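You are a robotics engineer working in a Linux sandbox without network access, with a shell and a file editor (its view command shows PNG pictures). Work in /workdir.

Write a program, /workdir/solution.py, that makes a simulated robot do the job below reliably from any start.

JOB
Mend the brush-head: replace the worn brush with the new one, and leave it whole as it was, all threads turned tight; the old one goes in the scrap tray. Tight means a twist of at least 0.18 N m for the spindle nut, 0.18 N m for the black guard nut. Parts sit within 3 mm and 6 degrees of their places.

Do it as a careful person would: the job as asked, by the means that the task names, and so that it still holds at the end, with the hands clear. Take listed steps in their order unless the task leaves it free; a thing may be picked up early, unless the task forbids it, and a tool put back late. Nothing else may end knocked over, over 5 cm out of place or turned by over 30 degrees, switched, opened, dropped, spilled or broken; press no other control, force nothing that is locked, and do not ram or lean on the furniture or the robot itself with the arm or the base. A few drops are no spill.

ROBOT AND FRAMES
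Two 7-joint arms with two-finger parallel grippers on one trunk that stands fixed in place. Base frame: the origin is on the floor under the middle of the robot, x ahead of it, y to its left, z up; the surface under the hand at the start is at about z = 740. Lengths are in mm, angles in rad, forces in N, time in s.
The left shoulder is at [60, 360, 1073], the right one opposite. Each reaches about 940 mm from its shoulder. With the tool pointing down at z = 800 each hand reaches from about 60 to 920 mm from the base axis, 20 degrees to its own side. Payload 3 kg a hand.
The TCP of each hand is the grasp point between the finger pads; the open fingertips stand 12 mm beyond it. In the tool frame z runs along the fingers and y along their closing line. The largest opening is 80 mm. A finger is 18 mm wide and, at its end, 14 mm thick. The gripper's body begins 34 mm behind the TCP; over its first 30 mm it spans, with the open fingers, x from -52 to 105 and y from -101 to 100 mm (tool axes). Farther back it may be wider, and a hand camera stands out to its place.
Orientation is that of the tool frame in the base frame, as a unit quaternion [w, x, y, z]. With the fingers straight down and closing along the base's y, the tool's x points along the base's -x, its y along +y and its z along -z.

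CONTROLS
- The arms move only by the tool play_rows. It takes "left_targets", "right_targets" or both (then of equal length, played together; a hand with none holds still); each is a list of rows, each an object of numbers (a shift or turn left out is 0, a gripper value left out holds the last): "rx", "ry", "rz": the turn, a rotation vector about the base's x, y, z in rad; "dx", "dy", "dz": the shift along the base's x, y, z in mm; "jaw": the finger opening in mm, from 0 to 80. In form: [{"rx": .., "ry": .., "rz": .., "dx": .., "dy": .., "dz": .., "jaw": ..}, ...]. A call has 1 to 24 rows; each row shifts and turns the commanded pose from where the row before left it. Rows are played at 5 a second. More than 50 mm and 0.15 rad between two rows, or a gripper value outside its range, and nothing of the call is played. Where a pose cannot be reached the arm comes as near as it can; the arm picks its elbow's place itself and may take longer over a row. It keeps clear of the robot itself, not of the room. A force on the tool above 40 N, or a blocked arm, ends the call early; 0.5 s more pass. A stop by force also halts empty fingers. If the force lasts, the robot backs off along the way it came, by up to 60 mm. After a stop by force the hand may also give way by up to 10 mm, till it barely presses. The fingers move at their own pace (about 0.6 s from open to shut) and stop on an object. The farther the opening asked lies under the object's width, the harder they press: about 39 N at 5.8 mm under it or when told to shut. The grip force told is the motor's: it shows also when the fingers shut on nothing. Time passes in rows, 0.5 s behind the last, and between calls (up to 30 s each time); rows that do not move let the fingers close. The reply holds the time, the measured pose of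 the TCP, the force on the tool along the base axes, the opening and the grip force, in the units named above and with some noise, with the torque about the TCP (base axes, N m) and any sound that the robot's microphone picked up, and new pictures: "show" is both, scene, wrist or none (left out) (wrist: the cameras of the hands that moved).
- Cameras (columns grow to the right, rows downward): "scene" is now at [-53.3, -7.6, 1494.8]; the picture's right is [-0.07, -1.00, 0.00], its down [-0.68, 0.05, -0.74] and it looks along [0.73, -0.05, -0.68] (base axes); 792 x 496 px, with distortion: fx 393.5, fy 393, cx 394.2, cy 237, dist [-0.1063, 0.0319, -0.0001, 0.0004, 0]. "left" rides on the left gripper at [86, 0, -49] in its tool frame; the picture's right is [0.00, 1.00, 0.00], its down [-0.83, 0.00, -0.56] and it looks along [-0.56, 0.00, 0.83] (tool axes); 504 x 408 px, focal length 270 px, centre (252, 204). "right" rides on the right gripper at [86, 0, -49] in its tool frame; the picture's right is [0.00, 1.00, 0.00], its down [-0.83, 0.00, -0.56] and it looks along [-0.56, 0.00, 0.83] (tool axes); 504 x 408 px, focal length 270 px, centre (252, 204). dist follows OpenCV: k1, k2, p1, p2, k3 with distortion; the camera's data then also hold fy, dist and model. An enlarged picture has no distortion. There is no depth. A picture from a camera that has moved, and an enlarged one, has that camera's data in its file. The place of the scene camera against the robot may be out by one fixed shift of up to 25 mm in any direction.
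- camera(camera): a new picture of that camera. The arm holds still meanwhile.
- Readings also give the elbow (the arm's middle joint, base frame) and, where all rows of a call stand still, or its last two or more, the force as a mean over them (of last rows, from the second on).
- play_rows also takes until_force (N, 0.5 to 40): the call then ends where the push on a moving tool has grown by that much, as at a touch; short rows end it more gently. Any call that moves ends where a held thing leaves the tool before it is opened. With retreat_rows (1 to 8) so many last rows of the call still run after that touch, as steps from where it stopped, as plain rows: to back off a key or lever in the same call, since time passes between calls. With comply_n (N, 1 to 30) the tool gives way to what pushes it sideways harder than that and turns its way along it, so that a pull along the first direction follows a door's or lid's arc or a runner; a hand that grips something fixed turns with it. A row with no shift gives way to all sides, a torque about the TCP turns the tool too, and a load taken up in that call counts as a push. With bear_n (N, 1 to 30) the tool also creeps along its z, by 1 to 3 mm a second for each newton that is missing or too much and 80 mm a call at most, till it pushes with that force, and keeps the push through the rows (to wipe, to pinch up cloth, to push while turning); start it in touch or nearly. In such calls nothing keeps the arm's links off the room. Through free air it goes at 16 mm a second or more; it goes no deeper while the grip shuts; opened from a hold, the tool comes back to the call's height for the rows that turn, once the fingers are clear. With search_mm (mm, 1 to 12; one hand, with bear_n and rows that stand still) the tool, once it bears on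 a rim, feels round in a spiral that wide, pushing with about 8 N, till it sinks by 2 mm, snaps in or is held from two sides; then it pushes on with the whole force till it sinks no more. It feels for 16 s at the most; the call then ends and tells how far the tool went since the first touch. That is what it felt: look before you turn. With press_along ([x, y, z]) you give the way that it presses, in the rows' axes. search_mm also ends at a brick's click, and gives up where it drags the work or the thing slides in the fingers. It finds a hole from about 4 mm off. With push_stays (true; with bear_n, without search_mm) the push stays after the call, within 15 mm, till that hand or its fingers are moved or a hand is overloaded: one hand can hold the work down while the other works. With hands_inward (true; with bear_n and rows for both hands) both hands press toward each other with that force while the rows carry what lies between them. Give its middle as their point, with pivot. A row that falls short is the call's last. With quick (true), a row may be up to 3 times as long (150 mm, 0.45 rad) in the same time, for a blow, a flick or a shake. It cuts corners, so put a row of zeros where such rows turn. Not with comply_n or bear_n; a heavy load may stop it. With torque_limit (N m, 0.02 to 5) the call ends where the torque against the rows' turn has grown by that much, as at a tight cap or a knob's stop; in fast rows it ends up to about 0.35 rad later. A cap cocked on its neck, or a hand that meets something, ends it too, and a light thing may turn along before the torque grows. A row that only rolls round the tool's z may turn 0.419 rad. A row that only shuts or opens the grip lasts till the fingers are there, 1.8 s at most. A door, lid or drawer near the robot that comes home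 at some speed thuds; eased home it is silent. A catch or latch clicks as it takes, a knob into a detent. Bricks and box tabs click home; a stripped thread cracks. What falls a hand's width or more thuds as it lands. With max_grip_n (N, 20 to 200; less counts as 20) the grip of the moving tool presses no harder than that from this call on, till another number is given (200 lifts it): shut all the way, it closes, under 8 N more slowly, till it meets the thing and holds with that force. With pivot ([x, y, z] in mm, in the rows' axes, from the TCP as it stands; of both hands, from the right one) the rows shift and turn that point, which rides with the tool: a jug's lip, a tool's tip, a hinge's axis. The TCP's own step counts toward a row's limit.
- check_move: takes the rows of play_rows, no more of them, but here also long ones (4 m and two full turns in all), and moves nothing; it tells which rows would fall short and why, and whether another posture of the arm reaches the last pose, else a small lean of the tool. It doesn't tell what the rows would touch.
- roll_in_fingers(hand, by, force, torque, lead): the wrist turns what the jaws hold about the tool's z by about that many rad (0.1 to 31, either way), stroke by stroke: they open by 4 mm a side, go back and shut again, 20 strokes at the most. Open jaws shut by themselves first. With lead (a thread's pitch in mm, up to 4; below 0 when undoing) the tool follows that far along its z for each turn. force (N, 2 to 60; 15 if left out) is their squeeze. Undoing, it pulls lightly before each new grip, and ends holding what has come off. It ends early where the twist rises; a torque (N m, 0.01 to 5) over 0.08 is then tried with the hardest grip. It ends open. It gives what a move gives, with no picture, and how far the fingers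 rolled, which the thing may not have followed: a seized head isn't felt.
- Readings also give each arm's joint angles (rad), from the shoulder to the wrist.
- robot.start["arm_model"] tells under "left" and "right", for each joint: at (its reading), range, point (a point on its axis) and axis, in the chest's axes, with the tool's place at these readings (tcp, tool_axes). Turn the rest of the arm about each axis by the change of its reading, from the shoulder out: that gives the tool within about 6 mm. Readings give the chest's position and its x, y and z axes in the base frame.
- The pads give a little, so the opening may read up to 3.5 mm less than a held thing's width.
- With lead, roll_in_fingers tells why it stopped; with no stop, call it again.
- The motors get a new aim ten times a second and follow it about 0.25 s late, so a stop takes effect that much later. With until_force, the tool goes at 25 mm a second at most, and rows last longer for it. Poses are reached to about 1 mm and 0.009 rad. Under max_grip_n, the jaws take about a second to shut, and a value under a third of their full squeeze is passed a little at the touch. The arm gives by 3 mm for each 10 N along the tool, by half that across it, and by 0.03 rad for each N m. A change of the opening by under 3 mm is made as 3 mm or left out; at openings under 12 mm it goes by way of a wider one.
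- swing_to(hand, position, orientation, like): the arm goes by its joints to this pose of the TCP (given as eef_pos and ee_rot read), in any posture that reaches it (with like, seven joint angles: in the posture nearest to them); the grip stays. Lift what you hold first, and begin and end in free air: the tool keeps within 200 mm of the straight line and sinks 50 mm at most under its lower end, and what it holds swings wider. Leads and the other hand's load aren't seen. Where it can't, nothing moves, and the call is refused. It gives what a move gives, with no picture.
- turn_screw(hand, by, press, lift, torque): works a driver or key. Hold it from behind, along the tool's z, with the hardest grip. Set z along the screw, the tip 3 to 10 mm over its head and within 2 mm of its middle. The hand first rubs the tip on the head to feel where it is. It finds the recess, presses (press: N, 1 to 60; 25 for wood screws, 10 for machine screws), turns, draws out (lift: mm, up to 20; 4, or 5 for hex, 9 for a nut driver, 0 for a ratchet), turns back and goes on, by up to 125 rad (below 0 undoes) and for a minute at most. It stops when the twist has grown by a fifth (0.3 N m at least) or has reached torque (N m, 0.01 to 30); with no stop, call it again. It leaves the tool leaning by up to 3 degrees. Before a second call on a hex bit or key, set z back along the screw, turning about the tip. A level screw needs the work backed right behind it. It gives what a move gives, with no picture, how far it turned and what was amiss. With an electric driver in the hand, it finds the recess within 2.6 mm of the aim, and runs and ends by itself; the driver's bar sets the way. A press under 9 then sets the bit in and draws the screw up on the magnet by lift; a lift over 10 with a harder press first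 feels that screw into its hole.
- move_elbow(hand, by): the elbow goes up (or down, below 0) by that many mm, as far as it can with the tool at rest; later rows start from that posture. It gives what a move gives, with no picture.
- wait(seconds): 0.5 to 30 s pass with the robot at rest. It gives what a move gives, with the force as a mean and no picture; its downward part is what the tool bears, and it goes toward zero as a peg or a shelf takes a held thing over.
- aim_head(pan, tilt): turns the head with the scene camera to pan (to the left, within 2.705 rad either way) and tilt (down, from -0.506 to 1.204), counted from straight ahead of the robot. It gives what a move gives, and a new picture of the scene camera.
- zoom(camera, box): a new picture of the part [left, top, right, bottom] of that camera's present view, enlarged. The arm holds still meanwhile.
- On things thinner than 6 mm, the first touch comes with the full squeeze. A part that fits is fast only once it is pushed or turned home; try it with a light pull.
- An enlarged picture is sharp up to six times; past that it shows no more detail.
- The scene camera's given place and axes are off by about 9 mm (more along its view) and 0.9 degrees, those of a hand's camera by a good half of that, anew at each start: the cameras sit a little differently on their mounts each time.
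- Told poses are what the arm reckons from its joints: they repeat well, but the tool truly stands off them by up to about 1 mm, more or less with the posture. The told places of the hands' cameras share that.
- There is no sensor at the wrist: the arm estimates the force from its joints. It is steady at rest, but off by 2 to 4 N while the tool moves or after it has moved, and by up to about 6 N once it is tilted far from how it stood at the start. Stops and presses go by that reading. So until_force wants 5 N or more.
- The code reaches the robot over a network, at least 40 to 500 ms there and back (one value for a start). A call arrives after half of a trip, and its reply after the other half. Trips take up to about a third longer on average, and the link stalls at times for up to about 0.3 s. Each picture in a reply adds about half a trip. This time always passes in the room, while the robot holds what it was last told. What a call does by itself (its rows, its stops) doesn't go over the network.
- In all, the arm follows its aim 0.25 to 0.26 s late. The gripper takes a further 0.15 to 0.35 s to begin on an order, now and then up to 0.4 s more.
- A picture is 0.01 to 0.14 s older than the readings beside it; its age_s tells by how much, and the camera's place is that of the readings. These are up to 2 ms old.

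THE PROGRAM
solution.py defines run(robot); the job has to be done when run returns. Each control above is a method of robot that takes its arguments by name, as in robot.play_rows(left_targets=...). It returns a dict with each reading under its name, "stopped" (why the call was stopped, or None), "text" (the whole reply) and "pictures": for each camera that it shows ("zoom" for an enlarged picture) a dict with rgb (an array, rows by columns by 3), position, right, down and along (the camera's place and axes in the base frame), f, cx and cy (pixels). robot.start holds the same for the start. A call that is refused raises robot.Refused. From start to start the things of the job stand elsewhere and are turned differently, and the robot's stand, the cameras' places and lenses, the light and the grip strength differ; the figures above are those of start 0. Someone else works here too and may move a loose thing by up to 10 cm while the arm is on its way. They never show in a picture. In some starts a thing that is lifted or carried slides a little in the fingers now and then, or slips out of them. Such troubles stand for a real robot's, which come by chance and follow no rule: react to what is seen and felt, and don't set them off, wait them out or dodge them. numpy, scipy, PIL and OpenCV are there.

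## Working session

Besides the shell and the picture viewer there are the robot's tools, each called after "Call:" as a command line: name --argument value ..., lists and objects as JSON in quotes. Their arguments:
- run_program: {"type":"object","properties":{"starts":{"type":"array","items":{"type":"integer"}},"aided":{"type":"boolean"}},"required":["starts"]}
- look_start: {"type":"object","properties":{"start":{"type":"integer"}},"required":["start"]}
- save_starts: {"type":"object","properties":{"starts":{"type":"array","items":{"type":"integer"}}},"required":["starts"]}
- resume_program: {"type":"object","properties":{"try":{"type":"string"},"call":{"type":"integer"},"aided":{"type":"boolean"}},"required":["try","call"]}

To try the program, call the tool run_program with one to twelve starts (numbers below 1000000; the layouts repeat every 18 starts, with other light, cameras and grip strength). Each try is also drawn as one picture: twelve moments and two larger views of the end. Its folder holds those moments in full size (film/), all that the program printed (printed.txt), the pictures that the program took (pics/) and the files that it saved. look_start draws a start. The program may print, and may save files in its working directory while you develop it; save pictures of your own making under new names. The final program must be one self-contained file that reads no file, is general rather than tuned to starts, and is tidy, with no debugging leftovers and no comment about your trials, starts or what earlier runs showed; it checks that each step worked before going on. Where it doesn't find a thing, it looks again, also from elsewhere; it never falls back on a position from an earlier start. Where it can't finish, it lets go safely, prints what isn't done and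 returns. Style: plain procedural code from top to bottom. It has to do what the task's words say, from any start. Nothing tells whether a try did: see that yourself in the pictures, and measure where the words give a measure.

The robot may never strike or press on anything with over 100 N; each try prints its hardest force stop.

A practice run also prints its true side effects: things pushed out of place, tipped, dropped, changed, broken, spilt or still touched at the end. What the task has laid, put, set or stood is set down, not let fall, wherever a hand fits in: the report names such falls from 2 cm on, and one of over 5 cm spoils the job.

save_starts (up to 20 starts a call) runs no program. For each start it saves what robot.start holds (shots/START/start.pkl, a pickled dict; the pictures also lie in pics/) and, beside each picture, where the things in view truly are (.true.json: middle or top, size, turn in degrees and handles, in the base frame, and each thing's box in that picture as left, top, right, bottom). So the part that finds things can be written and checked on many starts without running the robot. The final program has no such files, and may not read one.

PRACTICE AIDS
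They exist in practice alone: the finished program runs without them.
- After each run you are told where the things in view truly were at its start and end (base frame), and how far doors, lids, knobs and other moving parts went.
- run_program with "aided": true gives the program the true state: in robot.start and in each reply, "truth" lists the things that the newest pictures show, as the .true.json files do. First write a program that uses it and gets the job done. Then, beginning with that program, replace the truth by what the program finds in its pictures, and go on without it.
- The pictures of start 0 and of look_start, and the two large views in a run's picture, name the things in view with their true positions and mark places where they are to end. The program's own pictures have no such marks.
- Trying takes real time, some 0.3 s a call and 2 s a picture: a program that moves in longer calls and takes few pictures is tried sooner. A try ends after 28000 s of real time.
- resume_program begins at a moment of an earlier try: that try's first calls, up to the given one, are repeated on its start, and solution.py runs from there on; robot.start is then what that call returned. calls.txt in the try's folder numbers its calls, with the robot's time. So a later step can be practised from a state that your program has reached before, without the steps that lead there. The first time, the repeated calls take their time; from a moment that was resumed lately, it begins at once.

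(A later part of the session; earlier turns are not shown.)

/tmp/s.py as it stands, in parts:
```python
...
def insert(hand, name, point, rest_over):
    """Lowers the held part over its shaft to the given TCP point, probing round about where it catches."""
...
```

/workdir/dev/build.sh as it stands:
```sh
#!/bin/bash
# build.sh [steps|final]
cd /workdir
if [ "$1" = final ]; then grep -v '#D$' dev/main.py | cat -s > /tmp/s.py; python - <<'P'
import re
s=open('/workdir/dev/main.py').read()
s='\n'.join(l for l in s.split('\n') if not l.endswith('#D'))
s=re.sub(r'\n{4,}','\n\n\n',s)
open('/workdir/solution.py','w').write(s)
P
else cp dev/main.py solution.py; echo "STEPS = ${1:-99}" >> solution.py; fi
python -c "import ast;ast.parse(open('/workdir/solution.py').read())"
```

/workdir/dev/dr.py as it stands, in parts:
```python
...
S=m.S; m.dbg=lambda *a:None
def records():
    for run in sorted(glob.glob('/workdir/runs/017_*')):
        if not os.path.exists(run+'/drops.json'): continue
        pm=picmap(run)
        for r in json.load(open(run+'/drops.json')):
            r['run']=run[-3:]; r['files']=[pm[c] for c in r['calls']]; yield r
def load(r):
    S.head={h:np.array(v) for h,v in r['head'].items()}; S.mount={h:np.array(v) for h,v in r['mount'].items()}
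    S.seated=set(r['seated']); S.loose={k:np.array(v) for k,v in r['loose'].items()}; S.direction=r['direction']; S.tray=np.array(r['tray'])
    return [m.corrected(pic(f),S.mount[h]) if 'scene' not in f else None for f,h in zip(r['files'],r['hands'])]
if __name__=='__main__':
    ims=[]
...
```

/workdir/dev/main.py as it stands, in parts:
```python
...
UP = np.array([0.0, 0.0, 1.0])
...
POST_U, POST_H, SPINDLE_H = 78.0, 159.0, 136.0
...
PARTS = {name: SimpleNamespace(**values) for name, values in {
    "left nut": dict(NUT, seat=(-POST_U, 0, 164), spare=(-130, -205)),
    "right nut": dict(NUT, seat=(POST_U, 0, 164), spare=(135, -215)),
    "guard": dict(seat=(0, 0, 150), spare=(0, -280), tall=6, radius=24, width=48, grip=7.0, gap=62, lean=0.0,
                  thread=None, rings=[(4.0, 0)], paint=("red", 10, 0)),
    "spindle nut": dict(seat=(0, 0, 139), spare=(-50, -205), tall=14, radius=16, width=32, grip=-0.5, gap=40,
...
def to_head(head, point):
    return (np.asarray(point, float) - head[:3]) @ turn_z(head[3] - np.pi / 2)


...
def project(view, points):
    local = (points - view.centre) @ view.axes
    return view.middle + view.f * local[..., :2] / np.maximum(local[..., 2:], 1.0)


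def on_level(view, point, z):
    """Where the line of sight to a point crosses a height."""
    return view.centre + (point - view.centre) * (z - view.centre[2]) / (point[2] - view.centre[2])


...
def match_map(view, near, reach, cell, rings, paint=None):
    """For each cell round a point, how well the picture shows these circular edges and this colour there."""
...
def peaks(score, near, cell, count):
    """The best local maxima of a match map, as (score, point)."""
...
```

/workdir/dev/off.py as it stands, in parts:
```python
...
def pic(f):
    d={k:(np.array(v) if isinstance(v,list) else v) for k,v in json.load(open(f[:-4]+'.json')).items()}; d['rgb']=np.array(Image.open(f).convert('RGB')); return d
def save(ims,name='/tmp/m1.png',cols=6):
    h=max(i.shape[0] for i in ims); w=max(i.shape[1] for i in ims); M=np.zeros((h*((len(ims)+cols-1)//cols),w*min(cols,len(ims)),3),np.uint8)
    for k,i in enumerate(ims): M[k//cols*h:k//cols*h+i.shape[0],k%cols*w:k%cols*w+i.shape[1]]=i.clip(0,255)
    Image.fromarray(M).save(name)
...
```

Call:
run_program --starts '[2]' --aided true

```text
start 2: the program ran to its end; ended at 41 s after 29 calls; force stops 0; side effects: none; picture: runs/018_start2/film.png
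truly, at the start (base frame, mm): new brush middle [630.0, 284.0, 766.0], turned 67.0 degrees; green brush middle [626.0, 10.0, 840.0], turned -89.0 degrees; steel flange middle [626.0, 10.0, 859.0], turned -89.0 degrees; brush guard middle [626.0, 10.0, 891.0], turned -89.0 degrees; spindle nut middle [626.0, 10.0, 872.0], turned -89.0 degrees; black guard nut middle [624.0, 88.0, 897.0], turned -89.0 degrees; black guard nut middle [628.0, -68.0, 897.0], turned -89.0 degrees; worn brush middle [626.0, 10.0, 800.0], turned -89.0 degrees; scrap tray top [708.0, -268.0, 756.0], turned -89.0 degrees; scrap tray middle [708.0, -268.0, 764.0], turned -89.0 degrees; polisher gearbox middle [626.0, 10.0, 826.0], turned -89.0 degrees; brush-head leaflet middle [885.0, 262.0, 873.0], turned -89.0 degrees; polisher kit board middle [631.0, 10.0, 751.0], turned -89.0 degrees
truly, at the end (base frame, mm): new brush middle [630.0, 284.0, 766.0], turned 67.0 degrees; green brush middle [626.0, 10.0, 840.0], turned -89.0 degrees; steel flange middle [626.0, 10.0, 859.0], turned -89.0 degrees; brush guard middle [626.0, 10.0, 891.0], turned -89.0 degrees; spindle nut middle [626.0, 10.0, 872.0], turned -89.0 degrees; black guard nut middle [624.0, 88.0, 897.0], turned -89.0 degrees; black guard nut middle [628.0, -68.0, 897.0], turned -89.0 degrees; worn brush middle [626.0, 10.0, 800.0], turned -89.0 degrees; scrap tray middle [708.0, -268.0, 764.0], turned -89.0 degrees; polisher gearbox middle [626.0, 10.0, 826.0], turned -89.0 degrees; polisher kit board middle [631.0, 10.0, 751.0], turned -89.0 degrees
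black guard nut', 'centre': [628.0, -68.0, 897.0], 'size': [28.0, 28.0, 14.0], 'yaw': -89.0, 'tilt': 0, 'foot_top_z': [890.0, 904.0]}, {'name': 'worn brush', 'centre': [626.0, 10.0, 800.0], 'size': [88.0, 84.0, 28.0], 'yaw': -89.0, 'tilt': 0, 'foot_top_z': [786.0, 814.0]}, {'name': 'scrap tray', 'top': [708.0, -268.0, 756.0], 'size': [124.0, 124.0], 'yaw': -89.0}], 'pictures': {}}
35
(530, -80, 780) 270 45 1.2 {'stopped': None, 'text': 'right hand would fall short: row 3 (row 3: joint 2, 7 at its end (1 is at the shoulder); short by 117.0 mm and 0.017 rad; another posture of the arm reaches the last pose)', 'right hand would fall short': 'row 3 (row 3: joint 2, 7 at its end (1 is at the shoulder); short by 117.0 mm and 0.017 rad; another posture of the arm reaches the last pose)', 'truth': [{'name': 'new brush', 'centre': [630.0, 284.0, 766.0], 'size': [88.0, 84.0, 28.0], 'yaw': 67.0, 'tilt': 0, 'foot_top_z': [752.0, 780.0]}, {'name': 'green brush', 'centre': [626.0, 10.0, 840.0], 'size': [88.0, 84.0, 28.0], 'yaw': -89.0, 'tilt': 0, 'foot_top_z': [826.0, 854.0]}, {'name': 'steel flange', 'centre': [626.0, 10.0, 859.0], 'size': [52.0, 49.0, 11.0], 'yaw': -89.0, 'tilt': 0, 'foot_top_z': [854.0, 865.0]}, {'name': 'brush guard', 'centre': [626.0, 10.0, 891.0], 'size': [190.0, 48.0, 14.0], 'yaw': -89.0, 'tilt': 0, 'foot_top_z': [884.0, 898.0]}, {'name': 'spindle nut', 'centre': [626.0, 10.0, 872.0], 'size': [32.0, 32.0, 14.0], 'yaw': -89.0, 'tilt': 0, 'foot_top_z': [865.0, 879.0]}, {'name': 'black guard nut', 'centre': [624.0, 88.0, 897.0], 'size': [28.0, 28.0, 14.0], 'yaw': -89.0, 'tilt': 0, 'foot_top_z': [890.0, 904.0]}, {'name': 'black guard nut', 'centre': [628.0, -68.0, 897.0], 'size': [28.0, 28.0, 14.0], 'yaw': -89.0, 'tilt': 0, 'foot_top_z': [890.0, 904.0]}, {'name': 'worn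 brush', 'centre': [626.0, 10.0, 800.0], 'size': [88.0, 84.0, 28.0], 'yaw': -89.0, 'tilt': 0, 'foot_top_z': [786.0, 814.0]}, {'name': 'scrap tray', 'top': [708.0, -268.0, 756.0], 'size': [124.0, 124.0], 'yaw': -89.0}], 'pictures': {}}
{'position': array([ 513. ,  -60.5, 1003.9]), 'right': array([0., 1., 0.]), 'down': array([ 0.83, -0.  ,  0.56]), 'along': array([ 0.56,  0.  , -0.83]), 'f': 1082.0, 'cx': 288.0, 'cy': 336.0, 'age_s': 0.053, 'rgb': (408, 504, 3)}
{'position': array([ 513. ,  -60.5, 1003.9]), 'right': array([0., 1., 0.]), 'down': array([ 0.83, -0.  ,  0.56]), 'along': array([ 0.56,  0.  , -0.83]), 'f': 1103.6, 'cx': 341.8, 'cy': 342.7, 'age_s': 0.052, 'rgb': (408, 504, 3)}
```

```bash
cd /workdir; dev/build.sh final; sed "s/'truth'.*//; s/', 'right hand would.*//" runs/018_start2/printed.txt | cut -c1-330 | head -14; sed 's/F=.*q=/q=/' runs/018_start2/log.txt | cut -c1-220; ls runs/018_start2/pics/*.png; cd runs/018_start2/pics; python - <<'E'
import sys,glob; sys.path.insert(0,'/workdir/dev')
from off import *
fs=[f for f in sorted(glob.glob('*.png')) if not f.startswith('000')]
ims=[pic(f)['rgb'] for f in fs]
ims[0]=cv2.resize(ims[0][120:222,180:306],(504,408),interpolation=cv2.INTER_CUBIC)
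save([ims[0],ims[1]]+[cv2.resize(i,(504,316)) for i in ims[3:5]],cols=2)
E
```

```text
20
(510, -250, 800) 150 60 0.7 {'stopped': None, 'text': 'every row is in reach', 'every row is in reach': '', 
20
(510, -250, 800) 150 95 0.4 {'stopped': None, 'text': 'every row is in reach', 'every row is in reach': '', 
12
(530, -80, 780) -90 45 0.3 {'stopped': None, 'text': 'every row is in reach', 'every row is in reach': '', 
12
(530, -80, 780) 90 45 0.3 {'stopped': None, 'text': 'every row is in reach', 'every row is in reach': '', 
1
(530, -80, 780) 0 45 0.2 {'stopped': None, 'text': 'every row is in reach', 'every row is in reach': '', 
1
(1100, 0, 800) 0 0 0.6 {'stopped': None, 'text': 'right hand would fall short: row 1, 2, 3 (row 1: the arm is stretched; short by 332.0 mm and 0.0 rad; no clear posture reaches the last pose from here)
35
(530, -80, 780) 270 45 1.2 {'stopped': None, 'text': 'right hand would fall short: row 3 (row 3: joint 2, 7 at its end (1 is at the shoulder); short by 117.0 mm and 0.017 rad; another posture of the arm reaches the last pose)
[2.2|1] r n=8  at [ 449.4 -470.1 1099.9] e=[-0.6 -0.1 -0.1] yaw=0 lean=0 eR=[ 4. -2.  0.] q=[ 0.   -0.48 -0.25  2.46 -0.12  1.15 -0.17]  
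[5.2|2] l n=8  at [ 451.   468.7 1099.4] e=[ 1.  -1.3 -0.6] yaw=0 lean=0 eR=[0. 0. 0.] q=[-0.08 -0.46 -0.17  2.46 -0.09  1.14 -0.2 ]  
[9.7|3] r n=11  at [ 70.8 -26.9 214.5] e=[-0.9 -0.8 -0.5] yaw=0 lean=0 eR=[0. 0. 0.] q=[ 0.36  0.34  0.16  1.94 -0.07  0.87  0.55]  
[9.7|4] picture 0 {'camera': 'right'}
[14.1|5] r n=10  at [ 260.  -116.8  209.4] e=[-0.8  0.  -0.6] yaw=150 lean=0 eR=[ 2.  1. -0.] q=[ 0.21 -0.07  0.03  2.5   0.01  0.71 -2.38]  
[16.4|6] r n=8  at [ 260.  -116.7  209.7] e=[-0.7  0.  -0.3] yaw=150 lean=45 eR=[-2. -2. -2.] q=[ 0.02 -0.13  0.29  2.64 -1.51  0.53 -0.96]  
# [16|6] [  98.1 -336.1 1396. ]
[18.0|7] r n=5  at [ 259.7 -116.6  210.1] e=[-0.6  0.3  0.1] yaw=150 lean=65 eR=[ 2.  1. -3.] q=[ 0.08 -0.08  0.39  2.68 -1.83  0.88 -0.56]  
# [18|7] [ 108.9 -324.9 1393.9]
[19.6|8] r n=5  at [ 260.1 -117.5   89.2] e=[-1.5 -0.1 -0.8] yaw=150 lean=65 eR=[ 2.  1. -3.] q=[ 0.11  0.34  0.38  2.59 -2.04  1.12 -0.29]  
# [20|8] [ 234.1 -309.9 1345. ]
[21.8|9] r n=8  at [ 260.  -117.3  209.5] e=[-1.3  0.  -0.5] yaw=150 lean=95 eR=[1. 0. 1.] q=[ 0.2   0.22  0.46  2.69 -2.    1.64 -0.27]  
# [22|9] [ 190.9 -296.9 1366.1]
[23.5|10] r n=5  at [ 260.3 -117.4  109.2] e=[-1.4 -0.3 -0.8] yaw=150 lean=95 eR=[ 3. -1. -1.] q=[ 0.26  0.59  0.38  2.56 -2.06  1.83 -0.12]  
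# [24|10] [ 285.  -268.9 1292.1]
[25.3|11] r n=6  at [ 260.4 -117.2  209.8] e=[-1.2 -0.4 -0.2] yaw=150 lean=110 eR=[-1.  0.  0.] q=[ 0.3   0.43  0.38  2.63 -2.05  2.01 -0.18]  
# [25|11] [ 243.  -272.1 1329.1]
[29.7|12] r n=19  at [ 259.9 -116.8  209. ] e=[-0.8  0.1 -1. ] yaw=120 lean=0 eR=[ 4. -0. -0.] q=[ 0.2  -0.07  0.04  2.5   0.01  0.71 -1.86]  
[31.9|13] r n=8  at [ 259.7 -116.5  209.2] e=[-0.5  0.3 -0.8] yaw=120 lean=45 eR=[-2. -2.  5.] q=[ 0.22 -0.01  0.24  2.5  -1.06  0.94 -0.85]  
# [32|13] [ 129.8 -323.9 1390.1]
[33.6|14] r n=5  at [ 260.  -116.3  209.2] e=[-0.3  0.  -0.8] yaw=120 lean=65 eR=[-1. -3.  2.] q=[ 0.3   0.11  0.3   2.46 -1.29  1.27 -0.6 ]  
# [34|14] [ 161.  -303.1 1378. ]
[35.2|15] r n=5  at [ 259.9 -116.9   89.6] e=[-0.9  0.1 -0.4] yaw=120 lean=65 eR=[-1. -4. -3.] q=[ 0.33  0.45  0.26  2.37 -1.43  1.28 -0.35]  
# [35|15] [ 251.  -273.1 1323.3]
[37.6|16] r n=8  at [ 259.8 -117.   209.8] e=[-1.   0.2 -0.2] yaw=120 lean=95 eR=[ 0.  4. -2.] q=[ 0.43  0.4   0.3   2.36 -1.47  1.83 -0.39]  
# [38|16] [ 228.1 -255.8 1333.1]
[39.3|17] r n=5  at [ 260.2 -117.5  109.3] e=[-1.5 -0.2 -0.7] yaw=120 lean=95 eR=[-1. -1.  2.] q=[ 0.46  0.69  0.26  2.23 -1.49  1.84 -0.22]  
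# [39|17] [ 286.  -223.8 1265.9]
[41.3|18] r n=6  at [ 259.8 -117.1  209.7] e=[-1.1  0.2 -0.3] yaw=120 lean=110 eR=[ 3. -1. -1.] q=[ 0.52  0.56  0.22  2.29 -1.52  2.07 -0.31]  
# [41|18] [ 256.1 -226.  1298. ]
runs/018_start2/pics/000_left.png
runs/018_start2/pics/000_right.png
runs/018_start2/pics/000_scene.png
runs/018_start2/pics/012_right.png
runs/018_start2/pics/013_zoom.png
runs/018_start2/pics/014_zoom.png
runs/018_start2/pics/030_zoom.png
runs/018_start2/pics/034_zoom.png
```

View /tmp/m1.png

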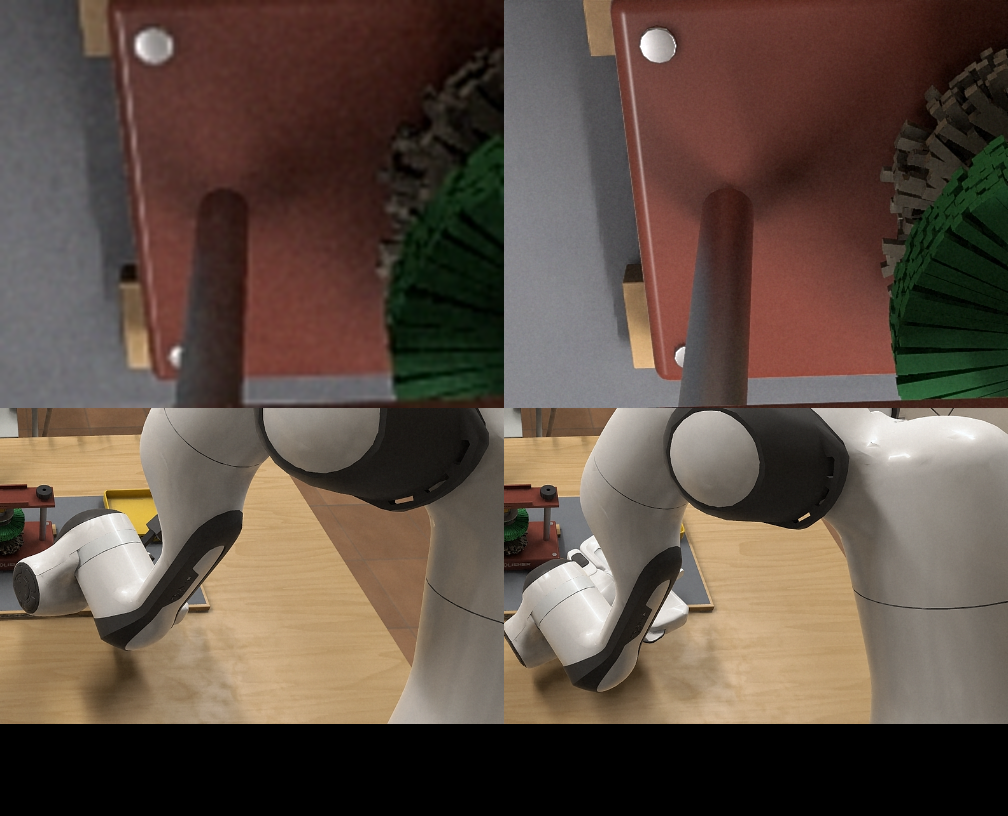

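```bash
cd /workdir
cat > dev/fit.py <<'E'
from dr import *
from main import *
import time
SHAPE={'left nut':([(14,0,10),(7.5,10,14)],3.4),'right nut':([(14,0,10),(7.5,10,14)],3.4),'spindle nut':([(16,0,10),(8,10,14)],4.4),'flange':([(14,0,8),(26,8,11)],6.6),
 'spacer':([(14,0,12)],6.6),'guard':([],4)}
for b in('green brush','worn brush','new brush'): SHAPE[b]=([(15,0,12),(43,12,28)],6.6)
for k,(d,b) in SHAPE.items(): PARTS[k].drums=d; PARTS[k].bore=b

def edges_of(name):
    """Samples of a part's edges in its own frame: points, tangents and the normals of the two faces that meet."""
    part = PARTS[name]
    angles = np.arange(16) * np.pi / 8
    out = np.c_[np.cos(angles), np.sin(angles), np.zeros(16)]
    loops = []
    def add(points, outward, depth, facing, convex):
        face = np.tile(UP * facing, (len(points), 1))
        loops.append(np.stack([points - UP * depth, np.cross(UP, outward), face, outward if convex else face]))
    for depth, facing in ((0, 1), (part.tall, -1)):
        for u in ((-POST_U, POST_U) if name == "guard" else (0,)):
            add(out * part.bore + [u, 0, 0], out, depth, facing, False)
        if name == "guard":
            for sign in (-1, 1):
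                add(np.c_[np.linspace(-90, 90, 16), np.full(16, 24 * sign), np.zeros(16)], np.tile([0, sign, 0], (16, 1)), depth, facing, True)
                add(np.c_[np.full(8, 95 * sign), np.linspace(-20, 20, 8), np.zeros(8)], np.tile([sign, 0, 0], (8, 1)), depth, facing, True)
                if facing > 0:
                    for v in (20, 24):
                        add(np.c_[np.linspace(-45, 45, 8), np.full(8, v * sign), np.zeros(8)], np.tile([0, sign, 0], (8, 1)), -8, 1, False)
    for radius, top, bottom in part.drums:
        add(out * (radius - 0.3), out, top, 1, True)
        add(out * (radius - 0.3), out, bottom, -1, True)
        if radius > 40:
            add(out * 21, out, top, 1, False)
            add(out * 21, out, bottom, -1, False)
    return np.concatenate(loops, axis=1).astype(np.float32)

def edge_map(view, near, blur):
    """Oriented edge strength, at a scale given in mm at the point."""
    scale = min(1.0, 1.2 * np.linalg.norm(near - view.centre) / (view.f * blur))
    image = cv2.resize(view.rgb.astype(np.float32), None, fx=scale, fy=scale, interpolation=cv2.INTER_AREA)
    smooth = cv2.GaussianBlur(np.log(image + 15), (0, 0), 1.0)
    gx, gy = cv2.Sobel(smooth, -1, 1, 0) / 8, cv2.Sobel(smooth, -1, 0, 1) / 8
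    edge = np.sqrt((gx * gx + gy * gy).mean(2))
    norm = 1 / (edge * (cv2.dilate(edge, np.ones((3, 3))) * K[1] + edge * (1 - K[1]) + K[0]) + 1e-9)
    return scale, image, np.dstack([(gx * gx - gy * gy).mean(2) * norm, (2 * gx * gy).mean(2) * norm])
K=[0.025,1.0,0.15]

def agreement(name, model, views, maps, middles, turns):
    part = PARTS[name]
    points, tangents, faces, flanks = model
    total = weight = 0.0
    tops = middles + turns[:, :, 2] * part.tall / 2
    for view, (scale, _, field) in zip(views, maps):
        eye = np.einsum("nij,ni->nj", turns, view.centre - tops).astype(np.float32)
        rays = eye[:, None] - points
        seen = np.maximum((rays * faces).sum(2), (rays * flanks).sum(2)) > 0
        for radius, top, bottom in part.drums:
            a, b = [np.maximum(0, (-depth - points[:, 2]) / rays[..., 2]) for depth in (top, bottom)]
            nearest = np.clip(-(rays * points)[..., :2].sum(2) / (rays[..., :2] ** 2).sum(2), np.minimum(a, b), np.maximum(a, b))
            seen &= (a == b) | (np.linalg.norm(points[:, :2] + nearest[..., None] * rays[..., :2], axis=2) > radius - 0.5)
        to_camera = (turns.transpose(0, 2, 1) @ view.axes).astype(np.float32)
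        local, along = -rays @ to_camera, tangents @ to_camera
        flat = local[..., :2] / local[..., 2:]
        x, y = np.moveaxis(along[..., :2] - flat * along[..., 2:], -1, 0)
        pixels = ((view.middle + view.f * flat + 0.5) * scale - 0.5).astype(np.float32)
        c, s = np.moveaxis(cv2.remap(field, pixels[..., 0], pixels[..., 1], cv2.INTER_LINEAR), -1, 0)
        length = np.hypot(x, y) + 1e-6
        total = total + (seen * ((y * y - x * x) * c - 2 * x * y * s) / length).sum(1)
        weight = weight + (seen * length).sum(1)
    return total - K[2] * weight, total / weight

def fit_pose(name, views, near, ray, rng=np.random.default_rng(0)):
    part, model = PARTS[name], edges_of(name)
    size = 60 if name == "guard" else part.radius
    blurs = np.geomspace(max(2.5, size / 7), 0.5, 8)
    maps = [[edge_map(view, near, blur) for view in views] for blur in blurs]
    results = []
    for tilt in (0, np.pi / 2, np.pi):
        n = 2000
        turns = (Rotation.from_rotvec(rng.normal(0, 0.15, (n, 3))) * Rotation.from_euler("ZX", np.c_[rng.uniform(-np.pi, np.pi, n), np.full(n, tilt)])).as_matrix()
        middles = near + rng.normal(0, size / 3.5, (n, 3)) * [1, 1, 0] + ray * rng.normal(0, 14, (n, 1))
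        for blur, fields in zip(blurs, maps):
            for _ in range(2):
                merit, score = agreement(name, model, views, fields, middles, turns)
                order = np.argsort(-merit)
                best = (merit[order[0]], score[order[0]], middles[order[0]], turns[order[0]])
                kept = np.repeat(order[:25], 12)
                step = blur * rng.uniform(0, 1, (len(kept), 1)) * (np.arange(len(kept)) % 12 > 0)[:, None]
                middles = middles[kept] + step * rng.normal(0, 1, (len(kept), 3))
                turns = Rotation.from_rotvec(step * rng.normal(0, 1.3 / min(size, 35), (len(kept), 3))).as_matrix() @ turns[kept]
        results.append(best)
    return results

def draw(view, name, middle, turn, R=None):
    p=PARTS[name]; pts=(edges_of(name)[0]+UP*p.tall/2)@turn.T+middle; c=project(view,middle); px=project(view,pts)
    R=int(np.abs(px-c).max()*1.25)+4; im=cv2.resize(cv2.getRectSubPix(view.rgb,(2*R,2*R),tuple(map(float,c))),(200,200),interpolation=cv2.INTER_CUBIC)
    im=(255*(im/255)**.7).astype(np.uint8)
    for q in (px-c)*100/R+99.5: cv2.circle(im,tuple(int(round(x)) for x in q),0,(0,255,255),1)
    return im
if __name__=='__main__':
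    rng=np.random.default_rng(1); ims=[]; bad=0
    for i,r in enumerate(records()):
        V=[v for v in load(r)[1:]]; c=np.array(r['truth']['centre'],float); name=r['name']
        ray=(c-V[0].centre)/np.linalg.norm(c-V[0].centre)
        near=c+rng.normal(0,(60 if name=='guard' else PARTS[name].radius)/5,3)*[1,1,0]+ray*rng.normal(0,10)
        t=time.time(); res=fit_pose(name,V,near,ray); b=max(res,key=lambda x:x[0])
        tilt=np.degrees(np.arccos(b[3][2,2])); mid=b[2]+(b[3][:,2]*4 if name=='guard' else 0)
        tt=r['truth']['tilt']; e=abs(tilt-tt) if name!='spacer' else min(abs(tilt-tt),abs(180-tilt-tt))
        ok=np.linalg.norm(mid-c)<3 and e<8
        if not ok or '-v' in sys.argv: print(i,name[:9],'ok' if ok else 'BAD',mid-c,'tilt',round(tilt),tt,'merit',[round(float(x[0])) for x in res],'score',round(float(b[1]),2),round(time.time()-t,1))
        if not ok: bad+=1; ims+= [draw(v,name,b[2],b[3]) for v in V[:2]]
    print('bad',bad)
    if ims: save(ims,cols=8)
E
cd dev; time python fit.py -v
```

```text
0 left nut BAD [  8.69 -25.91  10.8 ] tilt 78 0 merit [10, 15, 6] score 0.26 2.3
1 flange ok [-0.04  0.04 -0.95] tilt 8 11 merit [100, 55, 61] score 0.56 2.3
2 green bru ok [-0.32  0.16 -0.12] tilt 10 11 merit [110, 104, 52] score 0.53 2.7
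3 worn brus ok [-1.23  0.6  -0.57] tilt 169 166 merit [24, -1, 45] score 0.37 3.0
4 left nut BAD [-4.33 -0.85 -2.11] tilt 87 90 merit [19, 49, 22] score 0.48 2.3
5 guard BAD [-0.5   0.57  6.08] tilt 1 180 merit [208, 75, 190] score 0.56 1.8
6 spindle n ok [-0.28  0.39 -1.54] tilt 2 0 merit [78, 72, 58] score 0.66 2.3
7 flange ok [-0.3   0.27 -1.04] tilt 1 0 merit [104, 29, 60] score 0.59 2.2
8 green bru ok [-0.22  0.9  -1.7 ] tilt 178 179 merit [42, 38, 73] score 0.51 3.1
9 worn brus ok [0.22 0.5  0.86] tilt 177 176 merit [26, 9, 53] score 0.41 2.7
10 guard ok [-0.54 -0.61 -0.46] tilt 10 12 merit [232, 64, 160] score 0.63 1.6
11 spindle n ok [ 0.19 -0.57  0.35] tilt 179 180 merit [78, 93, 95] score 0.54 2.1
12 flange ok [-0.2  -1.23 -1.17] tilt 14 13 merit [112, 34, 65] score 0.62 2.2
13 green bru ok [ 0.25 -0.35 -1.62] tilt 176 180 merit [54, 54, 82] score 0.55 2.7
14 worn brus BAD [ 36.6    8.05 -15.96] tilt 84 0 merit [-7, 18, -3] score 0.24 2.6
15 guard ok [ 0.13  0.79 -0.77] tilt 7 7 merit [239, 62, 181] score 0.62 1.6
16 spindle n BAD [ 2.21 -0.65 -6.06] tilt 79 90 merit [19, 38, 15] score 0.42 2.1
17 flange ok [-0.19  0.14 -0.97] tilt 14 17 merit [94, 38, 56] score 0.55 2.1
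18 green bru ok [-0.09 -0.24 -0.16] tilt 19 21 merit [99, 99, 47] score 0.51 2.6
19 spacer ok [ 0.5   0.14 -0.13] tilt 13 166 merit [92, 92, 92] score 0.77 1.3
20 worn brus ok [-0.68  0.65 -0.75] tilt 179 178 merit [34, -5, 51] score 0.4 2.6
21 new brush ok [ 1.24  0.22 -0.66] tilt 174 180 merit [55, 41, 85] score 0.55 2.6
22 guard ok [ 0.47 -0.05 -1.56] tilt 10 17 merit [215, 86, 163] score 0.59 1.7
23 flange ok [0.15 0.06 0.13] tilt 179 180 merit [44, 21, 91] score 0.76 2.1
24 green bru ok [-0.25 -0.47  0.05] tilt 179 178 merit [51, 50, 79] score 0.53 2.6
25 spacer ok [-0.76 -0.63  0.41] tilt 89 90 merit [28, 45, 28] score 0.56 1.2
26 new brush ok [ 0.08 -0.38  0.4 ] tilt 176 180 merit [52, 47, 87] score 0.57 2.5
27 left nut ok [ 0.24  0.17 -0.08] tilt 87 90 merit [28, 60, 36] score 0.55 2.0
28 right nut ok [ 0.46  1.31 -2.11] tilt 92 90 merit [18, 57, 25] score 0.54 2.0
29 guard BAD [0.53 1.11 5.2 ] tilt 0 180 merit [218, 111, 197] score 0.59 1.5
30 spindle n BAD [ 5.27  0.13 -8.67] tilt 172 90 merit [16, 11, 19] score 0.23 2.0
31 flange BAD [ 1.03  1.64 -3.22] tilt 17 19 merit [92, 41, 50] score 0.54 2.0
32 green bru ok [ 1.03  1.3  -2.  ] tilt 1 0 merit [116, 12, 46] score 0.54 2.5
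33 spacer BAD [ 1.66 -0.06 -2.91] tilt 89 90 merit [28, 56, 28] score 0.66 1.1
34 worn brus BAD [ 0.52  0.69 -3.39] tilt 12 11 merit [83, 21, 30] score 0.44 2.4
35 left nut ok [ 0.5  -0.65 -0.37] tilt 91 90 merit [20, 58, 28] score 0.54 2.0
36 right nut BAD [ 7.12  7.41 -4.94] tilt 53 0 merit [10, 13, 10] score 0.23 1.9
37 right nut ok [ 0.48  0.15 -1.09] tilt 88 90 merit [26, 57, 31] score 0.54 2.1
38 guard BAD [ 0.96 -0.37  6.99] tilt 1 180 merit [210, 82, 194] score 0.57 1.6
39 spindle n ok [ 1.11  0.   -1.12] tilt 178 180 merit [78, 34, 85] score 0.51 2.1
40 flange ok [-0.45  0.64 -1.45] tilt 169 169 merit [48, 31, 95] score 0.78 2.0
41 green bru ok [-0.87  1.71  0.25] tilt 12 11 merit [101, 78, 42] score 0.51 2.5
42 spacer BAD [-1.06 -0.03 -4.45] tilt 41 44 merit [64, 64, 64] score 0.62 1.2
43 guard ok [ 1.48  0.35 -0.42] tilt 11 12 merit [237, 90, 166] score 0.64 1.6
44 spindle n ok [ 0.57  0.34 -0.87] tilt 172 168 merit [78, 38, 88] score 0.51 2.1
45 flange ok [ 0.09 -1.05  0.72] tilt 17 14 merit [94, 29, 59] score 0.55 2.0
46 green bru ok [ 0.34 -0.75 -0.15] tilt 14 16 merit [99, 72, 41] score 0.5 2.5
47 spacer ok [-0.01 -0.14 -0.27] tilt 9 12 merit [83, 83, 83] score 0.71 1.2
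48 worn brus ok [ 0.08 -1.   -0.61] tilt 4 7 merit [81, 5, 33] score 0.42 2.6
49 new brush ok [ 1.85  0.47 -0.  ] tilt 178 180 merit [51, 13, 83] score 0.55 2.5
50 left nut ok [-0.33  0.44  0.4 ] tilt 155 148 merit [52, 52, 73] score 0.47 2.1
51 spindle n ok [ 0.24 -0.38  0.95] tilt 2 0 merit [70, 32, 51] score 0.61 2.0
52 green bru ok [-0.01 -0.35  0.65] tilt 1 0 merit [116, 23, 48] score 0.55 2.4
53 spacer ok [-0.57  0.09  0.66] tilt 4 0 merit [70, 59, 70] score 0.62 1.1
54 worn brus ok [-0.96  0.65  0.02] tilt 178 180 merit [22, -5, 47] score 0.38 2.5
55 new brush ok [ 0.63 -0.64  1.19] tilt 178 180 merit [48, 23, 84] score 0.55 2.5
bad 13
real	2m2.875s
user	1m57.701s
sys	0m2.961s
```

View /tmp/m1.png

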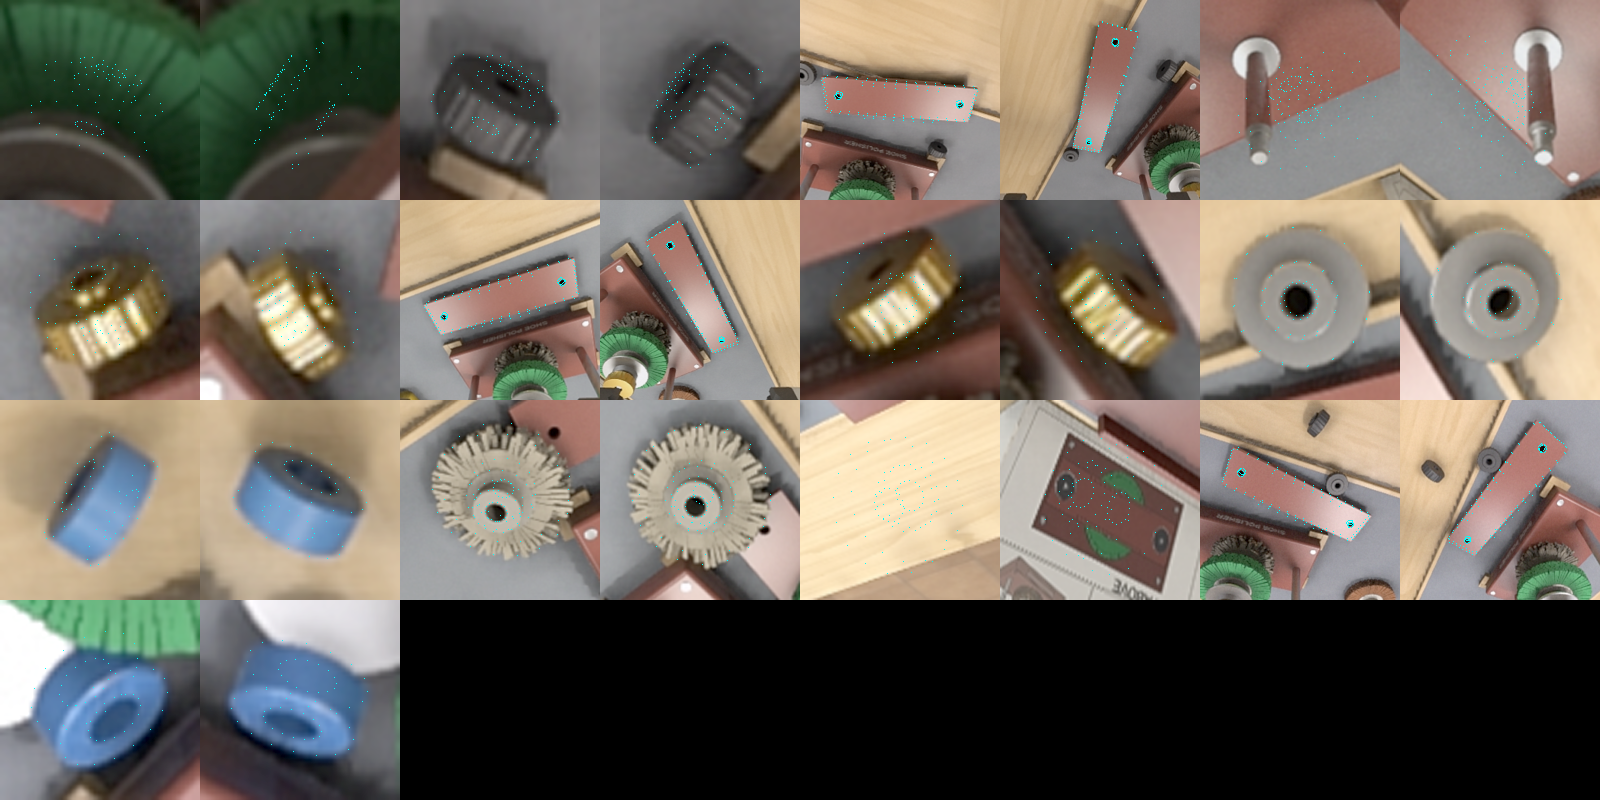

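```bash
cd /workdir/dev; python - <<'E'
s=open('fit.py').read()
s=s.replace("""                    for v in (20, 24):
                        add(np.c_[np.linspace(-45, 45, 8), np.full(8, v * sign), np.zeros(8)], np.tile([0, sign, 0], (8, 1)), -8, 1, False)
""","""                    for v, side in ((20, -1), (24, 1)):
                        add(np.c_[np.linspace(-45, 45, 8), np.full(8, v * sign), np.zeros(8)], np.tile([0, sign * side, 0], (8, 1)), -8, 1, side > 0)
""")
s=s.replace("total = total + (seen * ((y * y - x * x) * c - 2 * x * y * s) / length).sum(1)","total = total + (seen * np.maximum(((y * y - x * x) * c - 2 * x * y * s) / length, 0)).sum(1)")
s=s.replace("K=[0.025,1.0,0.15]","K=[0.025,1.0,0.25]").replace("<3 and e<8","<5.5 and e<9")
open('fit.py','w').write(s)
E
python fit.py -v | grep -E "BAD|guard|nut|spindle|bad" &
cat > coarse.py <<'E'
from dr import *
from main import *
def candidates(view,name,near,reach):
    part=PARTS[name]; cell=part.radius/6
    colour=part.paint[0]
    return peaks(match_map(view,near,reach,cell,[(part.radius*.97,0)],(colour,part.radius*(0.75 if 'brush' in name else .5),0)),near,cell,12)
for i,r in enumerate(records()):
    V=load(r); c=np.array(r['truth']['centre'],float); name=r['name']; out=[]
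    for v in V:
        if v is None: continue
        px=project(v,c)
        if (np.abs(px-v.middle)>v.middle).any(): out.append('  out   '); continue
        z=S.head['right'][2]+12+PARTS[name].tall*.7
        near=on_level(v,v.centre+v.axes@[0,-.25,1],z)
        cs=[(s,p) for s,p in candidates(v,name,near,240) if to_head(S.head['right'],p)[1]<200]
        t=on_level(v,c,z); tol=90 if name=='guard' else PARTS[name].radius*.6
        k=[j for j,(s,p) in enumerate(cs) if np.linalg.norm(p-t)<tol]
        out.append(f'{k[0]}:{cs[k[0]][0]:.2f}/{max([s for j,(s,p) in enumerate(cs) if j not in k]+[0]):.2f}' if k else '  --       ')
    print(i,name[:7],r['truth']['tilt'],*out)
E
python coarse.py; wait
```

```text
0 left nu 0   --          --        9:0.21/0.37   --          --       
1 flange 11 0:0.67/0.48 0:0.55/0.43 0:0.55/0.48 0:0.47/0.40 0:0.45/0.32
2 green b 11 0:0.60/0.12 0:0.59/0.11 0:0.66/0.12 0:0.64/0.12 0:0.62/0.15
3 worn br 166 0:0.42/0.33 0:0.42/0.31 0:0.39/0.30 1:0.34/0.38 1:0.30/0.34
4 left nu 90 1:0.60/0.70 0:0.56/0.39 0:0.51/0.46 0:0.56/0.28   --       
5 guard 180 0:0.34/0.33 1:0.33/0.39 0:0.33/0.26 0:0.40/0.27 0:0.40/0.28
6 spindle 0 0:0.68/0.29 0:0.73/0.12 0:0.40/0.21 0:0.54/0.15 0:0.55/0.14
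7 flange 0 0:0.77/0.42 0:0.78/0.45 0:0.78/0.43 1:0.60/0.62 0:0.60/0.47
8 green b 179 0:0.53/0.12 0:0.58/0.13 0:0.63/0.12 0:0.64/0.11 0:0.61/0.11
9 worn br 176 0:0.44/0.30 0:0.33/0.21 0:0.35/0.24 0:0.43/0.26 1:0.33/0.33
10 guard 12 0:0.38/0.34 1:0.36/0.36 0:0.37/0.32 0:0.34/0.30 1:0.30/0.36
11 spindle 180 0:0.70/0.15 0:0.65/0.23 0:0.69/0.18 0:0.53/0.14 0:0.53/0.15
12 flange 13 1:0.59/0.70 0:0.52/0.45 0:0.64/0.42 0:0.78/0.43 0:0.70/0.65
13 green b 180 0:0.48/0.11 0:0.65/0.09 0:0.63/0.07 0:0.67/0.10 0:0.67/0.09
14 worn br 0 2:0.22/0.35   --        1:0.33/0.39   --          --       
15 guard 7 3:0.31/0.34 0:0.40/0.34 0:0.43/0.31 0:0.42/0.26 0:0.42/0.32
16 spindle 90 0:0.38/0.14 0:0.47/0.29 0:0.27/0.27 0:0.36/0.22 0:0.44/0.25
17 flange 17 2:0.40/0.41 1:0.45/0.48 0:0.46/0.45 0:0.46/0.35 2:0.31/0.54
18 green b 21 0:0.53/0.10 0:0.57/0.11 0:0.53/0.08 0:0.43/0.08 0:0.39/0.10
19 spacer 166 0:0.77/0.12 0:0.68/0.12 0:0.70/0.13 0:0.76/0.15 0:0.74/0.15
20 worn br 178 0:0.48/0.22 0:0.51/0.36 0:0.39/0.24 0:0.57/0.30 0:0.67/0.24
21 new bru 180 0:0.42/0.09 0:0.59/0.08 0:0.60/0.06 0:0.55/0.08 0:0.61/0.15
22 guard 17 0:0.38/0.34 0:0.36/0.36 0:0.39/0.38 0:0.44/0.37 0:0.47/0.32
23 flange 180 0:0.73/0.38 0:0.73/0.45 0:0.81/0.50 0:0.56/0.40 5:0.28/0.43
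24 green b 178 0:0.50/0.09 0:0.52/0.10 0:0.57/0.10 0:0.61/0.10 0:0.63/0.09
25 spacer 90 0:0.39/0.10 0:0.43/0.10 0:0.26/0.14 0:0.61/0.11 0:0.34/0.12
26 new bru 180 0:0.51/0.09 0:0.57/0.19 0:0.57/0.36 0:0.56/0.33 0:0.59/0.31
27 left nu 90   out    0:0.59/0.24 0:0.65/0.28 0:0.56/0.32 0:0.77/0.31
28 right n 90   out    0:0.77/0.34 1:0.45/0.47 0:0.74/0.27 0:0.51/0.31
29 guard 180 0:0.49/0.35 0:0.48/0.35 0:0.36/0.31 0:0.40/0.36 0:0.37/0.30
30 spindle 90 0:0.53/0.16 0:0.38/0.14 0:0.41/0.11   --        3:0.08/0.18
31 flange 19 2:0.47/0.72 0:0.39/0.32 0:0.47/0.38 0:0.43/0.43 0:0.50/0.35
32 green b 0 0:0.55/0.12 0:0.46/0.11 0:0.49/0.13 0:0.60/0.11 0:0.64/0.14
33 spacer 90   --        0:0.51/0.15 0:0.58/0.13 0:0.42/0.13 0:0.68/0.10
34 worn br 11 0:0.33/0.31 0:0.31/0.29 0:0.32/0.29 0:0.41/0.27 2:0.26/0.33
35 left nu 90 1:0.52/0.67 0:0.67/0.46 0:0.66/0.34 0:0.48/0.34 0:0.75/0.25
36 right n 0   --          --          --          --          --       
37 right n 90 0:0.70/0.46 0:0.59/0.42 0:0.65/0.52 1:0.70/0.71 1:0.59/0.65
38 guard 180 1:0.38/0.38 1:0.35/0.42 1:0.38/0.46 0:0.42/0.28 0:0.48/0.41
39 spindle 180 0:0.70/0.28 0:0.70/0.10 0:0.63/0.20 0:0.56/0.12 0:0.56/0.19
40 flange 169 0:0.81/0.41 0:0.77/0.41 0:0.67/0.56 0:0.63/0.49 0:0.47/0.45
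41 green b 11 0:0.54/0.11 0:0.54/0.07 0:0.48/0.13 0:0.59/0.08 0:0.62/0.08
42 spacer 44 0:0.41/0.12 0:0.42/0.12 0:0.44/0.16 0:0.52/0.15 0:0.62/0.12
43 guard 12 0:0.39/0.36 0:0.37/0.37 1:0.37/0.41 0:0.36/0.36 2:0.32/0.35
44 spindle 168 0:0.62/0.16 0:0.68/0.13 0:0.62/0.27 0:0.46/0.34 0:0.47/0.19
45 flange 14 1:0.40/0.42 0:0.47/0.45 0:0.46/0.37 0:0.60/0.51 0:0.59/0.46
46 green b 16 0:0.58/0.07 0:0.60/0.07 0:0.57/0.09 0:0.52/0.11 0:0.53/0.13
47 spacer 12 0:0.73/0.12 0:0.70/0.16 0:0.74/0.12 0:0.75/0.19 0:0.74/0.15
48 worn br 7 0:0.31/0.22 1:0.30/0.30 1:0.37/0.37 0:0.36/0.32 2:0.32/0.34
49 new bru 180 0:0.51/0.13 0:0.59/0.07 0:0.59/0.14 0:0.65/0.13 0:0.65/0.27
50 left nu 148 1:0.60/0.63 1:0.58/0.67 1:0.53/0.67 7:0.21/0.64 0:0.72/0.30
51 spindle 0 0:0.70/0.13 0:0.71/0.14 0:0.17/0.14 0:0.55/0.14 0:0.54/0.14
52 green b 0 0:0.52/0.11 0:0.56/0.09 0:0.51/0.11 0:0.54/0.08 0:0.58/0.15
53 spacer 0 0:0.63/0.12 0:0.66/0.13 0:0.52/0.13 0:0.63/0.14 0:0.40/0.13
54 worn br 180 0:0.42/0.26 0:0.38/0.26 0:0.36/0.31 0:0.38/0.25 0:0.50/0.24
55 new bru 180 0:0.44/0.08 0:0.54/0.14 0:0.55/0.08 0:0.57/0.17 0:0.60/0.14
0 left nut BAD [-19.47 -12.75  46.71] tilt 129 0 merit [1, 6, 25] score 0.38 2.1
4 left nut ok [-4.32 -0.89 -1.8 ] tilt 87 90 merit [9, 36, 28] score 0.49 2.0
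5 guard ok [-0.43  0.36 -1.71] tilt 178 180 merit [161, 54, 167] score 0.66 1.4
6 spindle n ok [-0.58  0.29 -1.35] tilt 3 0 merit [64, 54, 38] score 0.68 2.0
10 guard ok [-0.34 -0.66 -0.29] tilt 12 12 merit [189, 62, 135] score 0.64 1.6
11 spindle n ok [ 0.28 -0.8   0.32] tilt 177 180 merit [63, 62, 73] score 0.55 2.1
14 worn brus BAD [ 36.31  11.49 -21.64] tilt 84 0 merit [-2, 3, -16] score 0.26 2.7
15 guard ok [-0.02  0.79 -1.42] tilt 7 7 merit [191, 39, 149] score 0.63 1.6
16 spindle n BAD [ 2.27 -0.55 -6.26] tilt 78 90 merit [10, 28, 5] score 0.45 2.1
22 guard ok [ 0.39 -0.19 -1.41] tilt 9 17 merit [166, 58, 127] score 0.59 1.5
27 left nut ok [ 0.36  0.34 -0.43] tilt 86 90 merit [22, 47, 21] score 0.57 2.1
28 right nut ok [ 0.61  1.48 -2.37] tilt 91 90 merit [10, 44, 10] score 0.55 2.1
29 guard ok [ 0.53  1.08 -2.53] tilt 180 180 merit [170, 91, 170] score 0.67 1.6
30 spindle n BAD [ 6.93  2.45 -3.7 ] tilt 73 90 merit [3, 12, 8] score 0.33 2.1
35 left nut ok [ 0.51 -0.62 -0.2 ] tilt 91 90 merit [15, 45, 45] score 0.55 2.2
36 right nut BAD [-4.89  6.26  9.08] tilt 29 0 merit [3, -12, -4] score 0.28 1.9
37 right nut ok [ 0.58  0.1  -0.93] tilt 88 90 merit [17, 46, 13] score 0.56 2.2
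38 guard ok [ 0.57 -0.21 -0.88] tilt 177 180 merit [162, 53, 164] score 0.65 1.6
39 spindle n ok [ 1.09 -0.22 -1.08] tilt 177 180 merit [63, 63, 64] score 0.52 2.1
43 guard ok [ 1.72  0.48 -0.39] tilt 12 12 merit [191, 54, 135] score 0.64 1.5
44 spindle n ok [ 0.55  0.36 -1.02] tilt 173 168 merit [63, 31, 64] score 0.52 2.1
50 left nut ok [-0.38  0.54  0.5 ] tilt 155 148 merit [39, 39, 53] score 0.48 2.1
51 spindle n ok [ 0.35 -0.38  0.7 ] tilt 3 0 merit [56, 17, 30] score 0.62 2.2
bad 5
```

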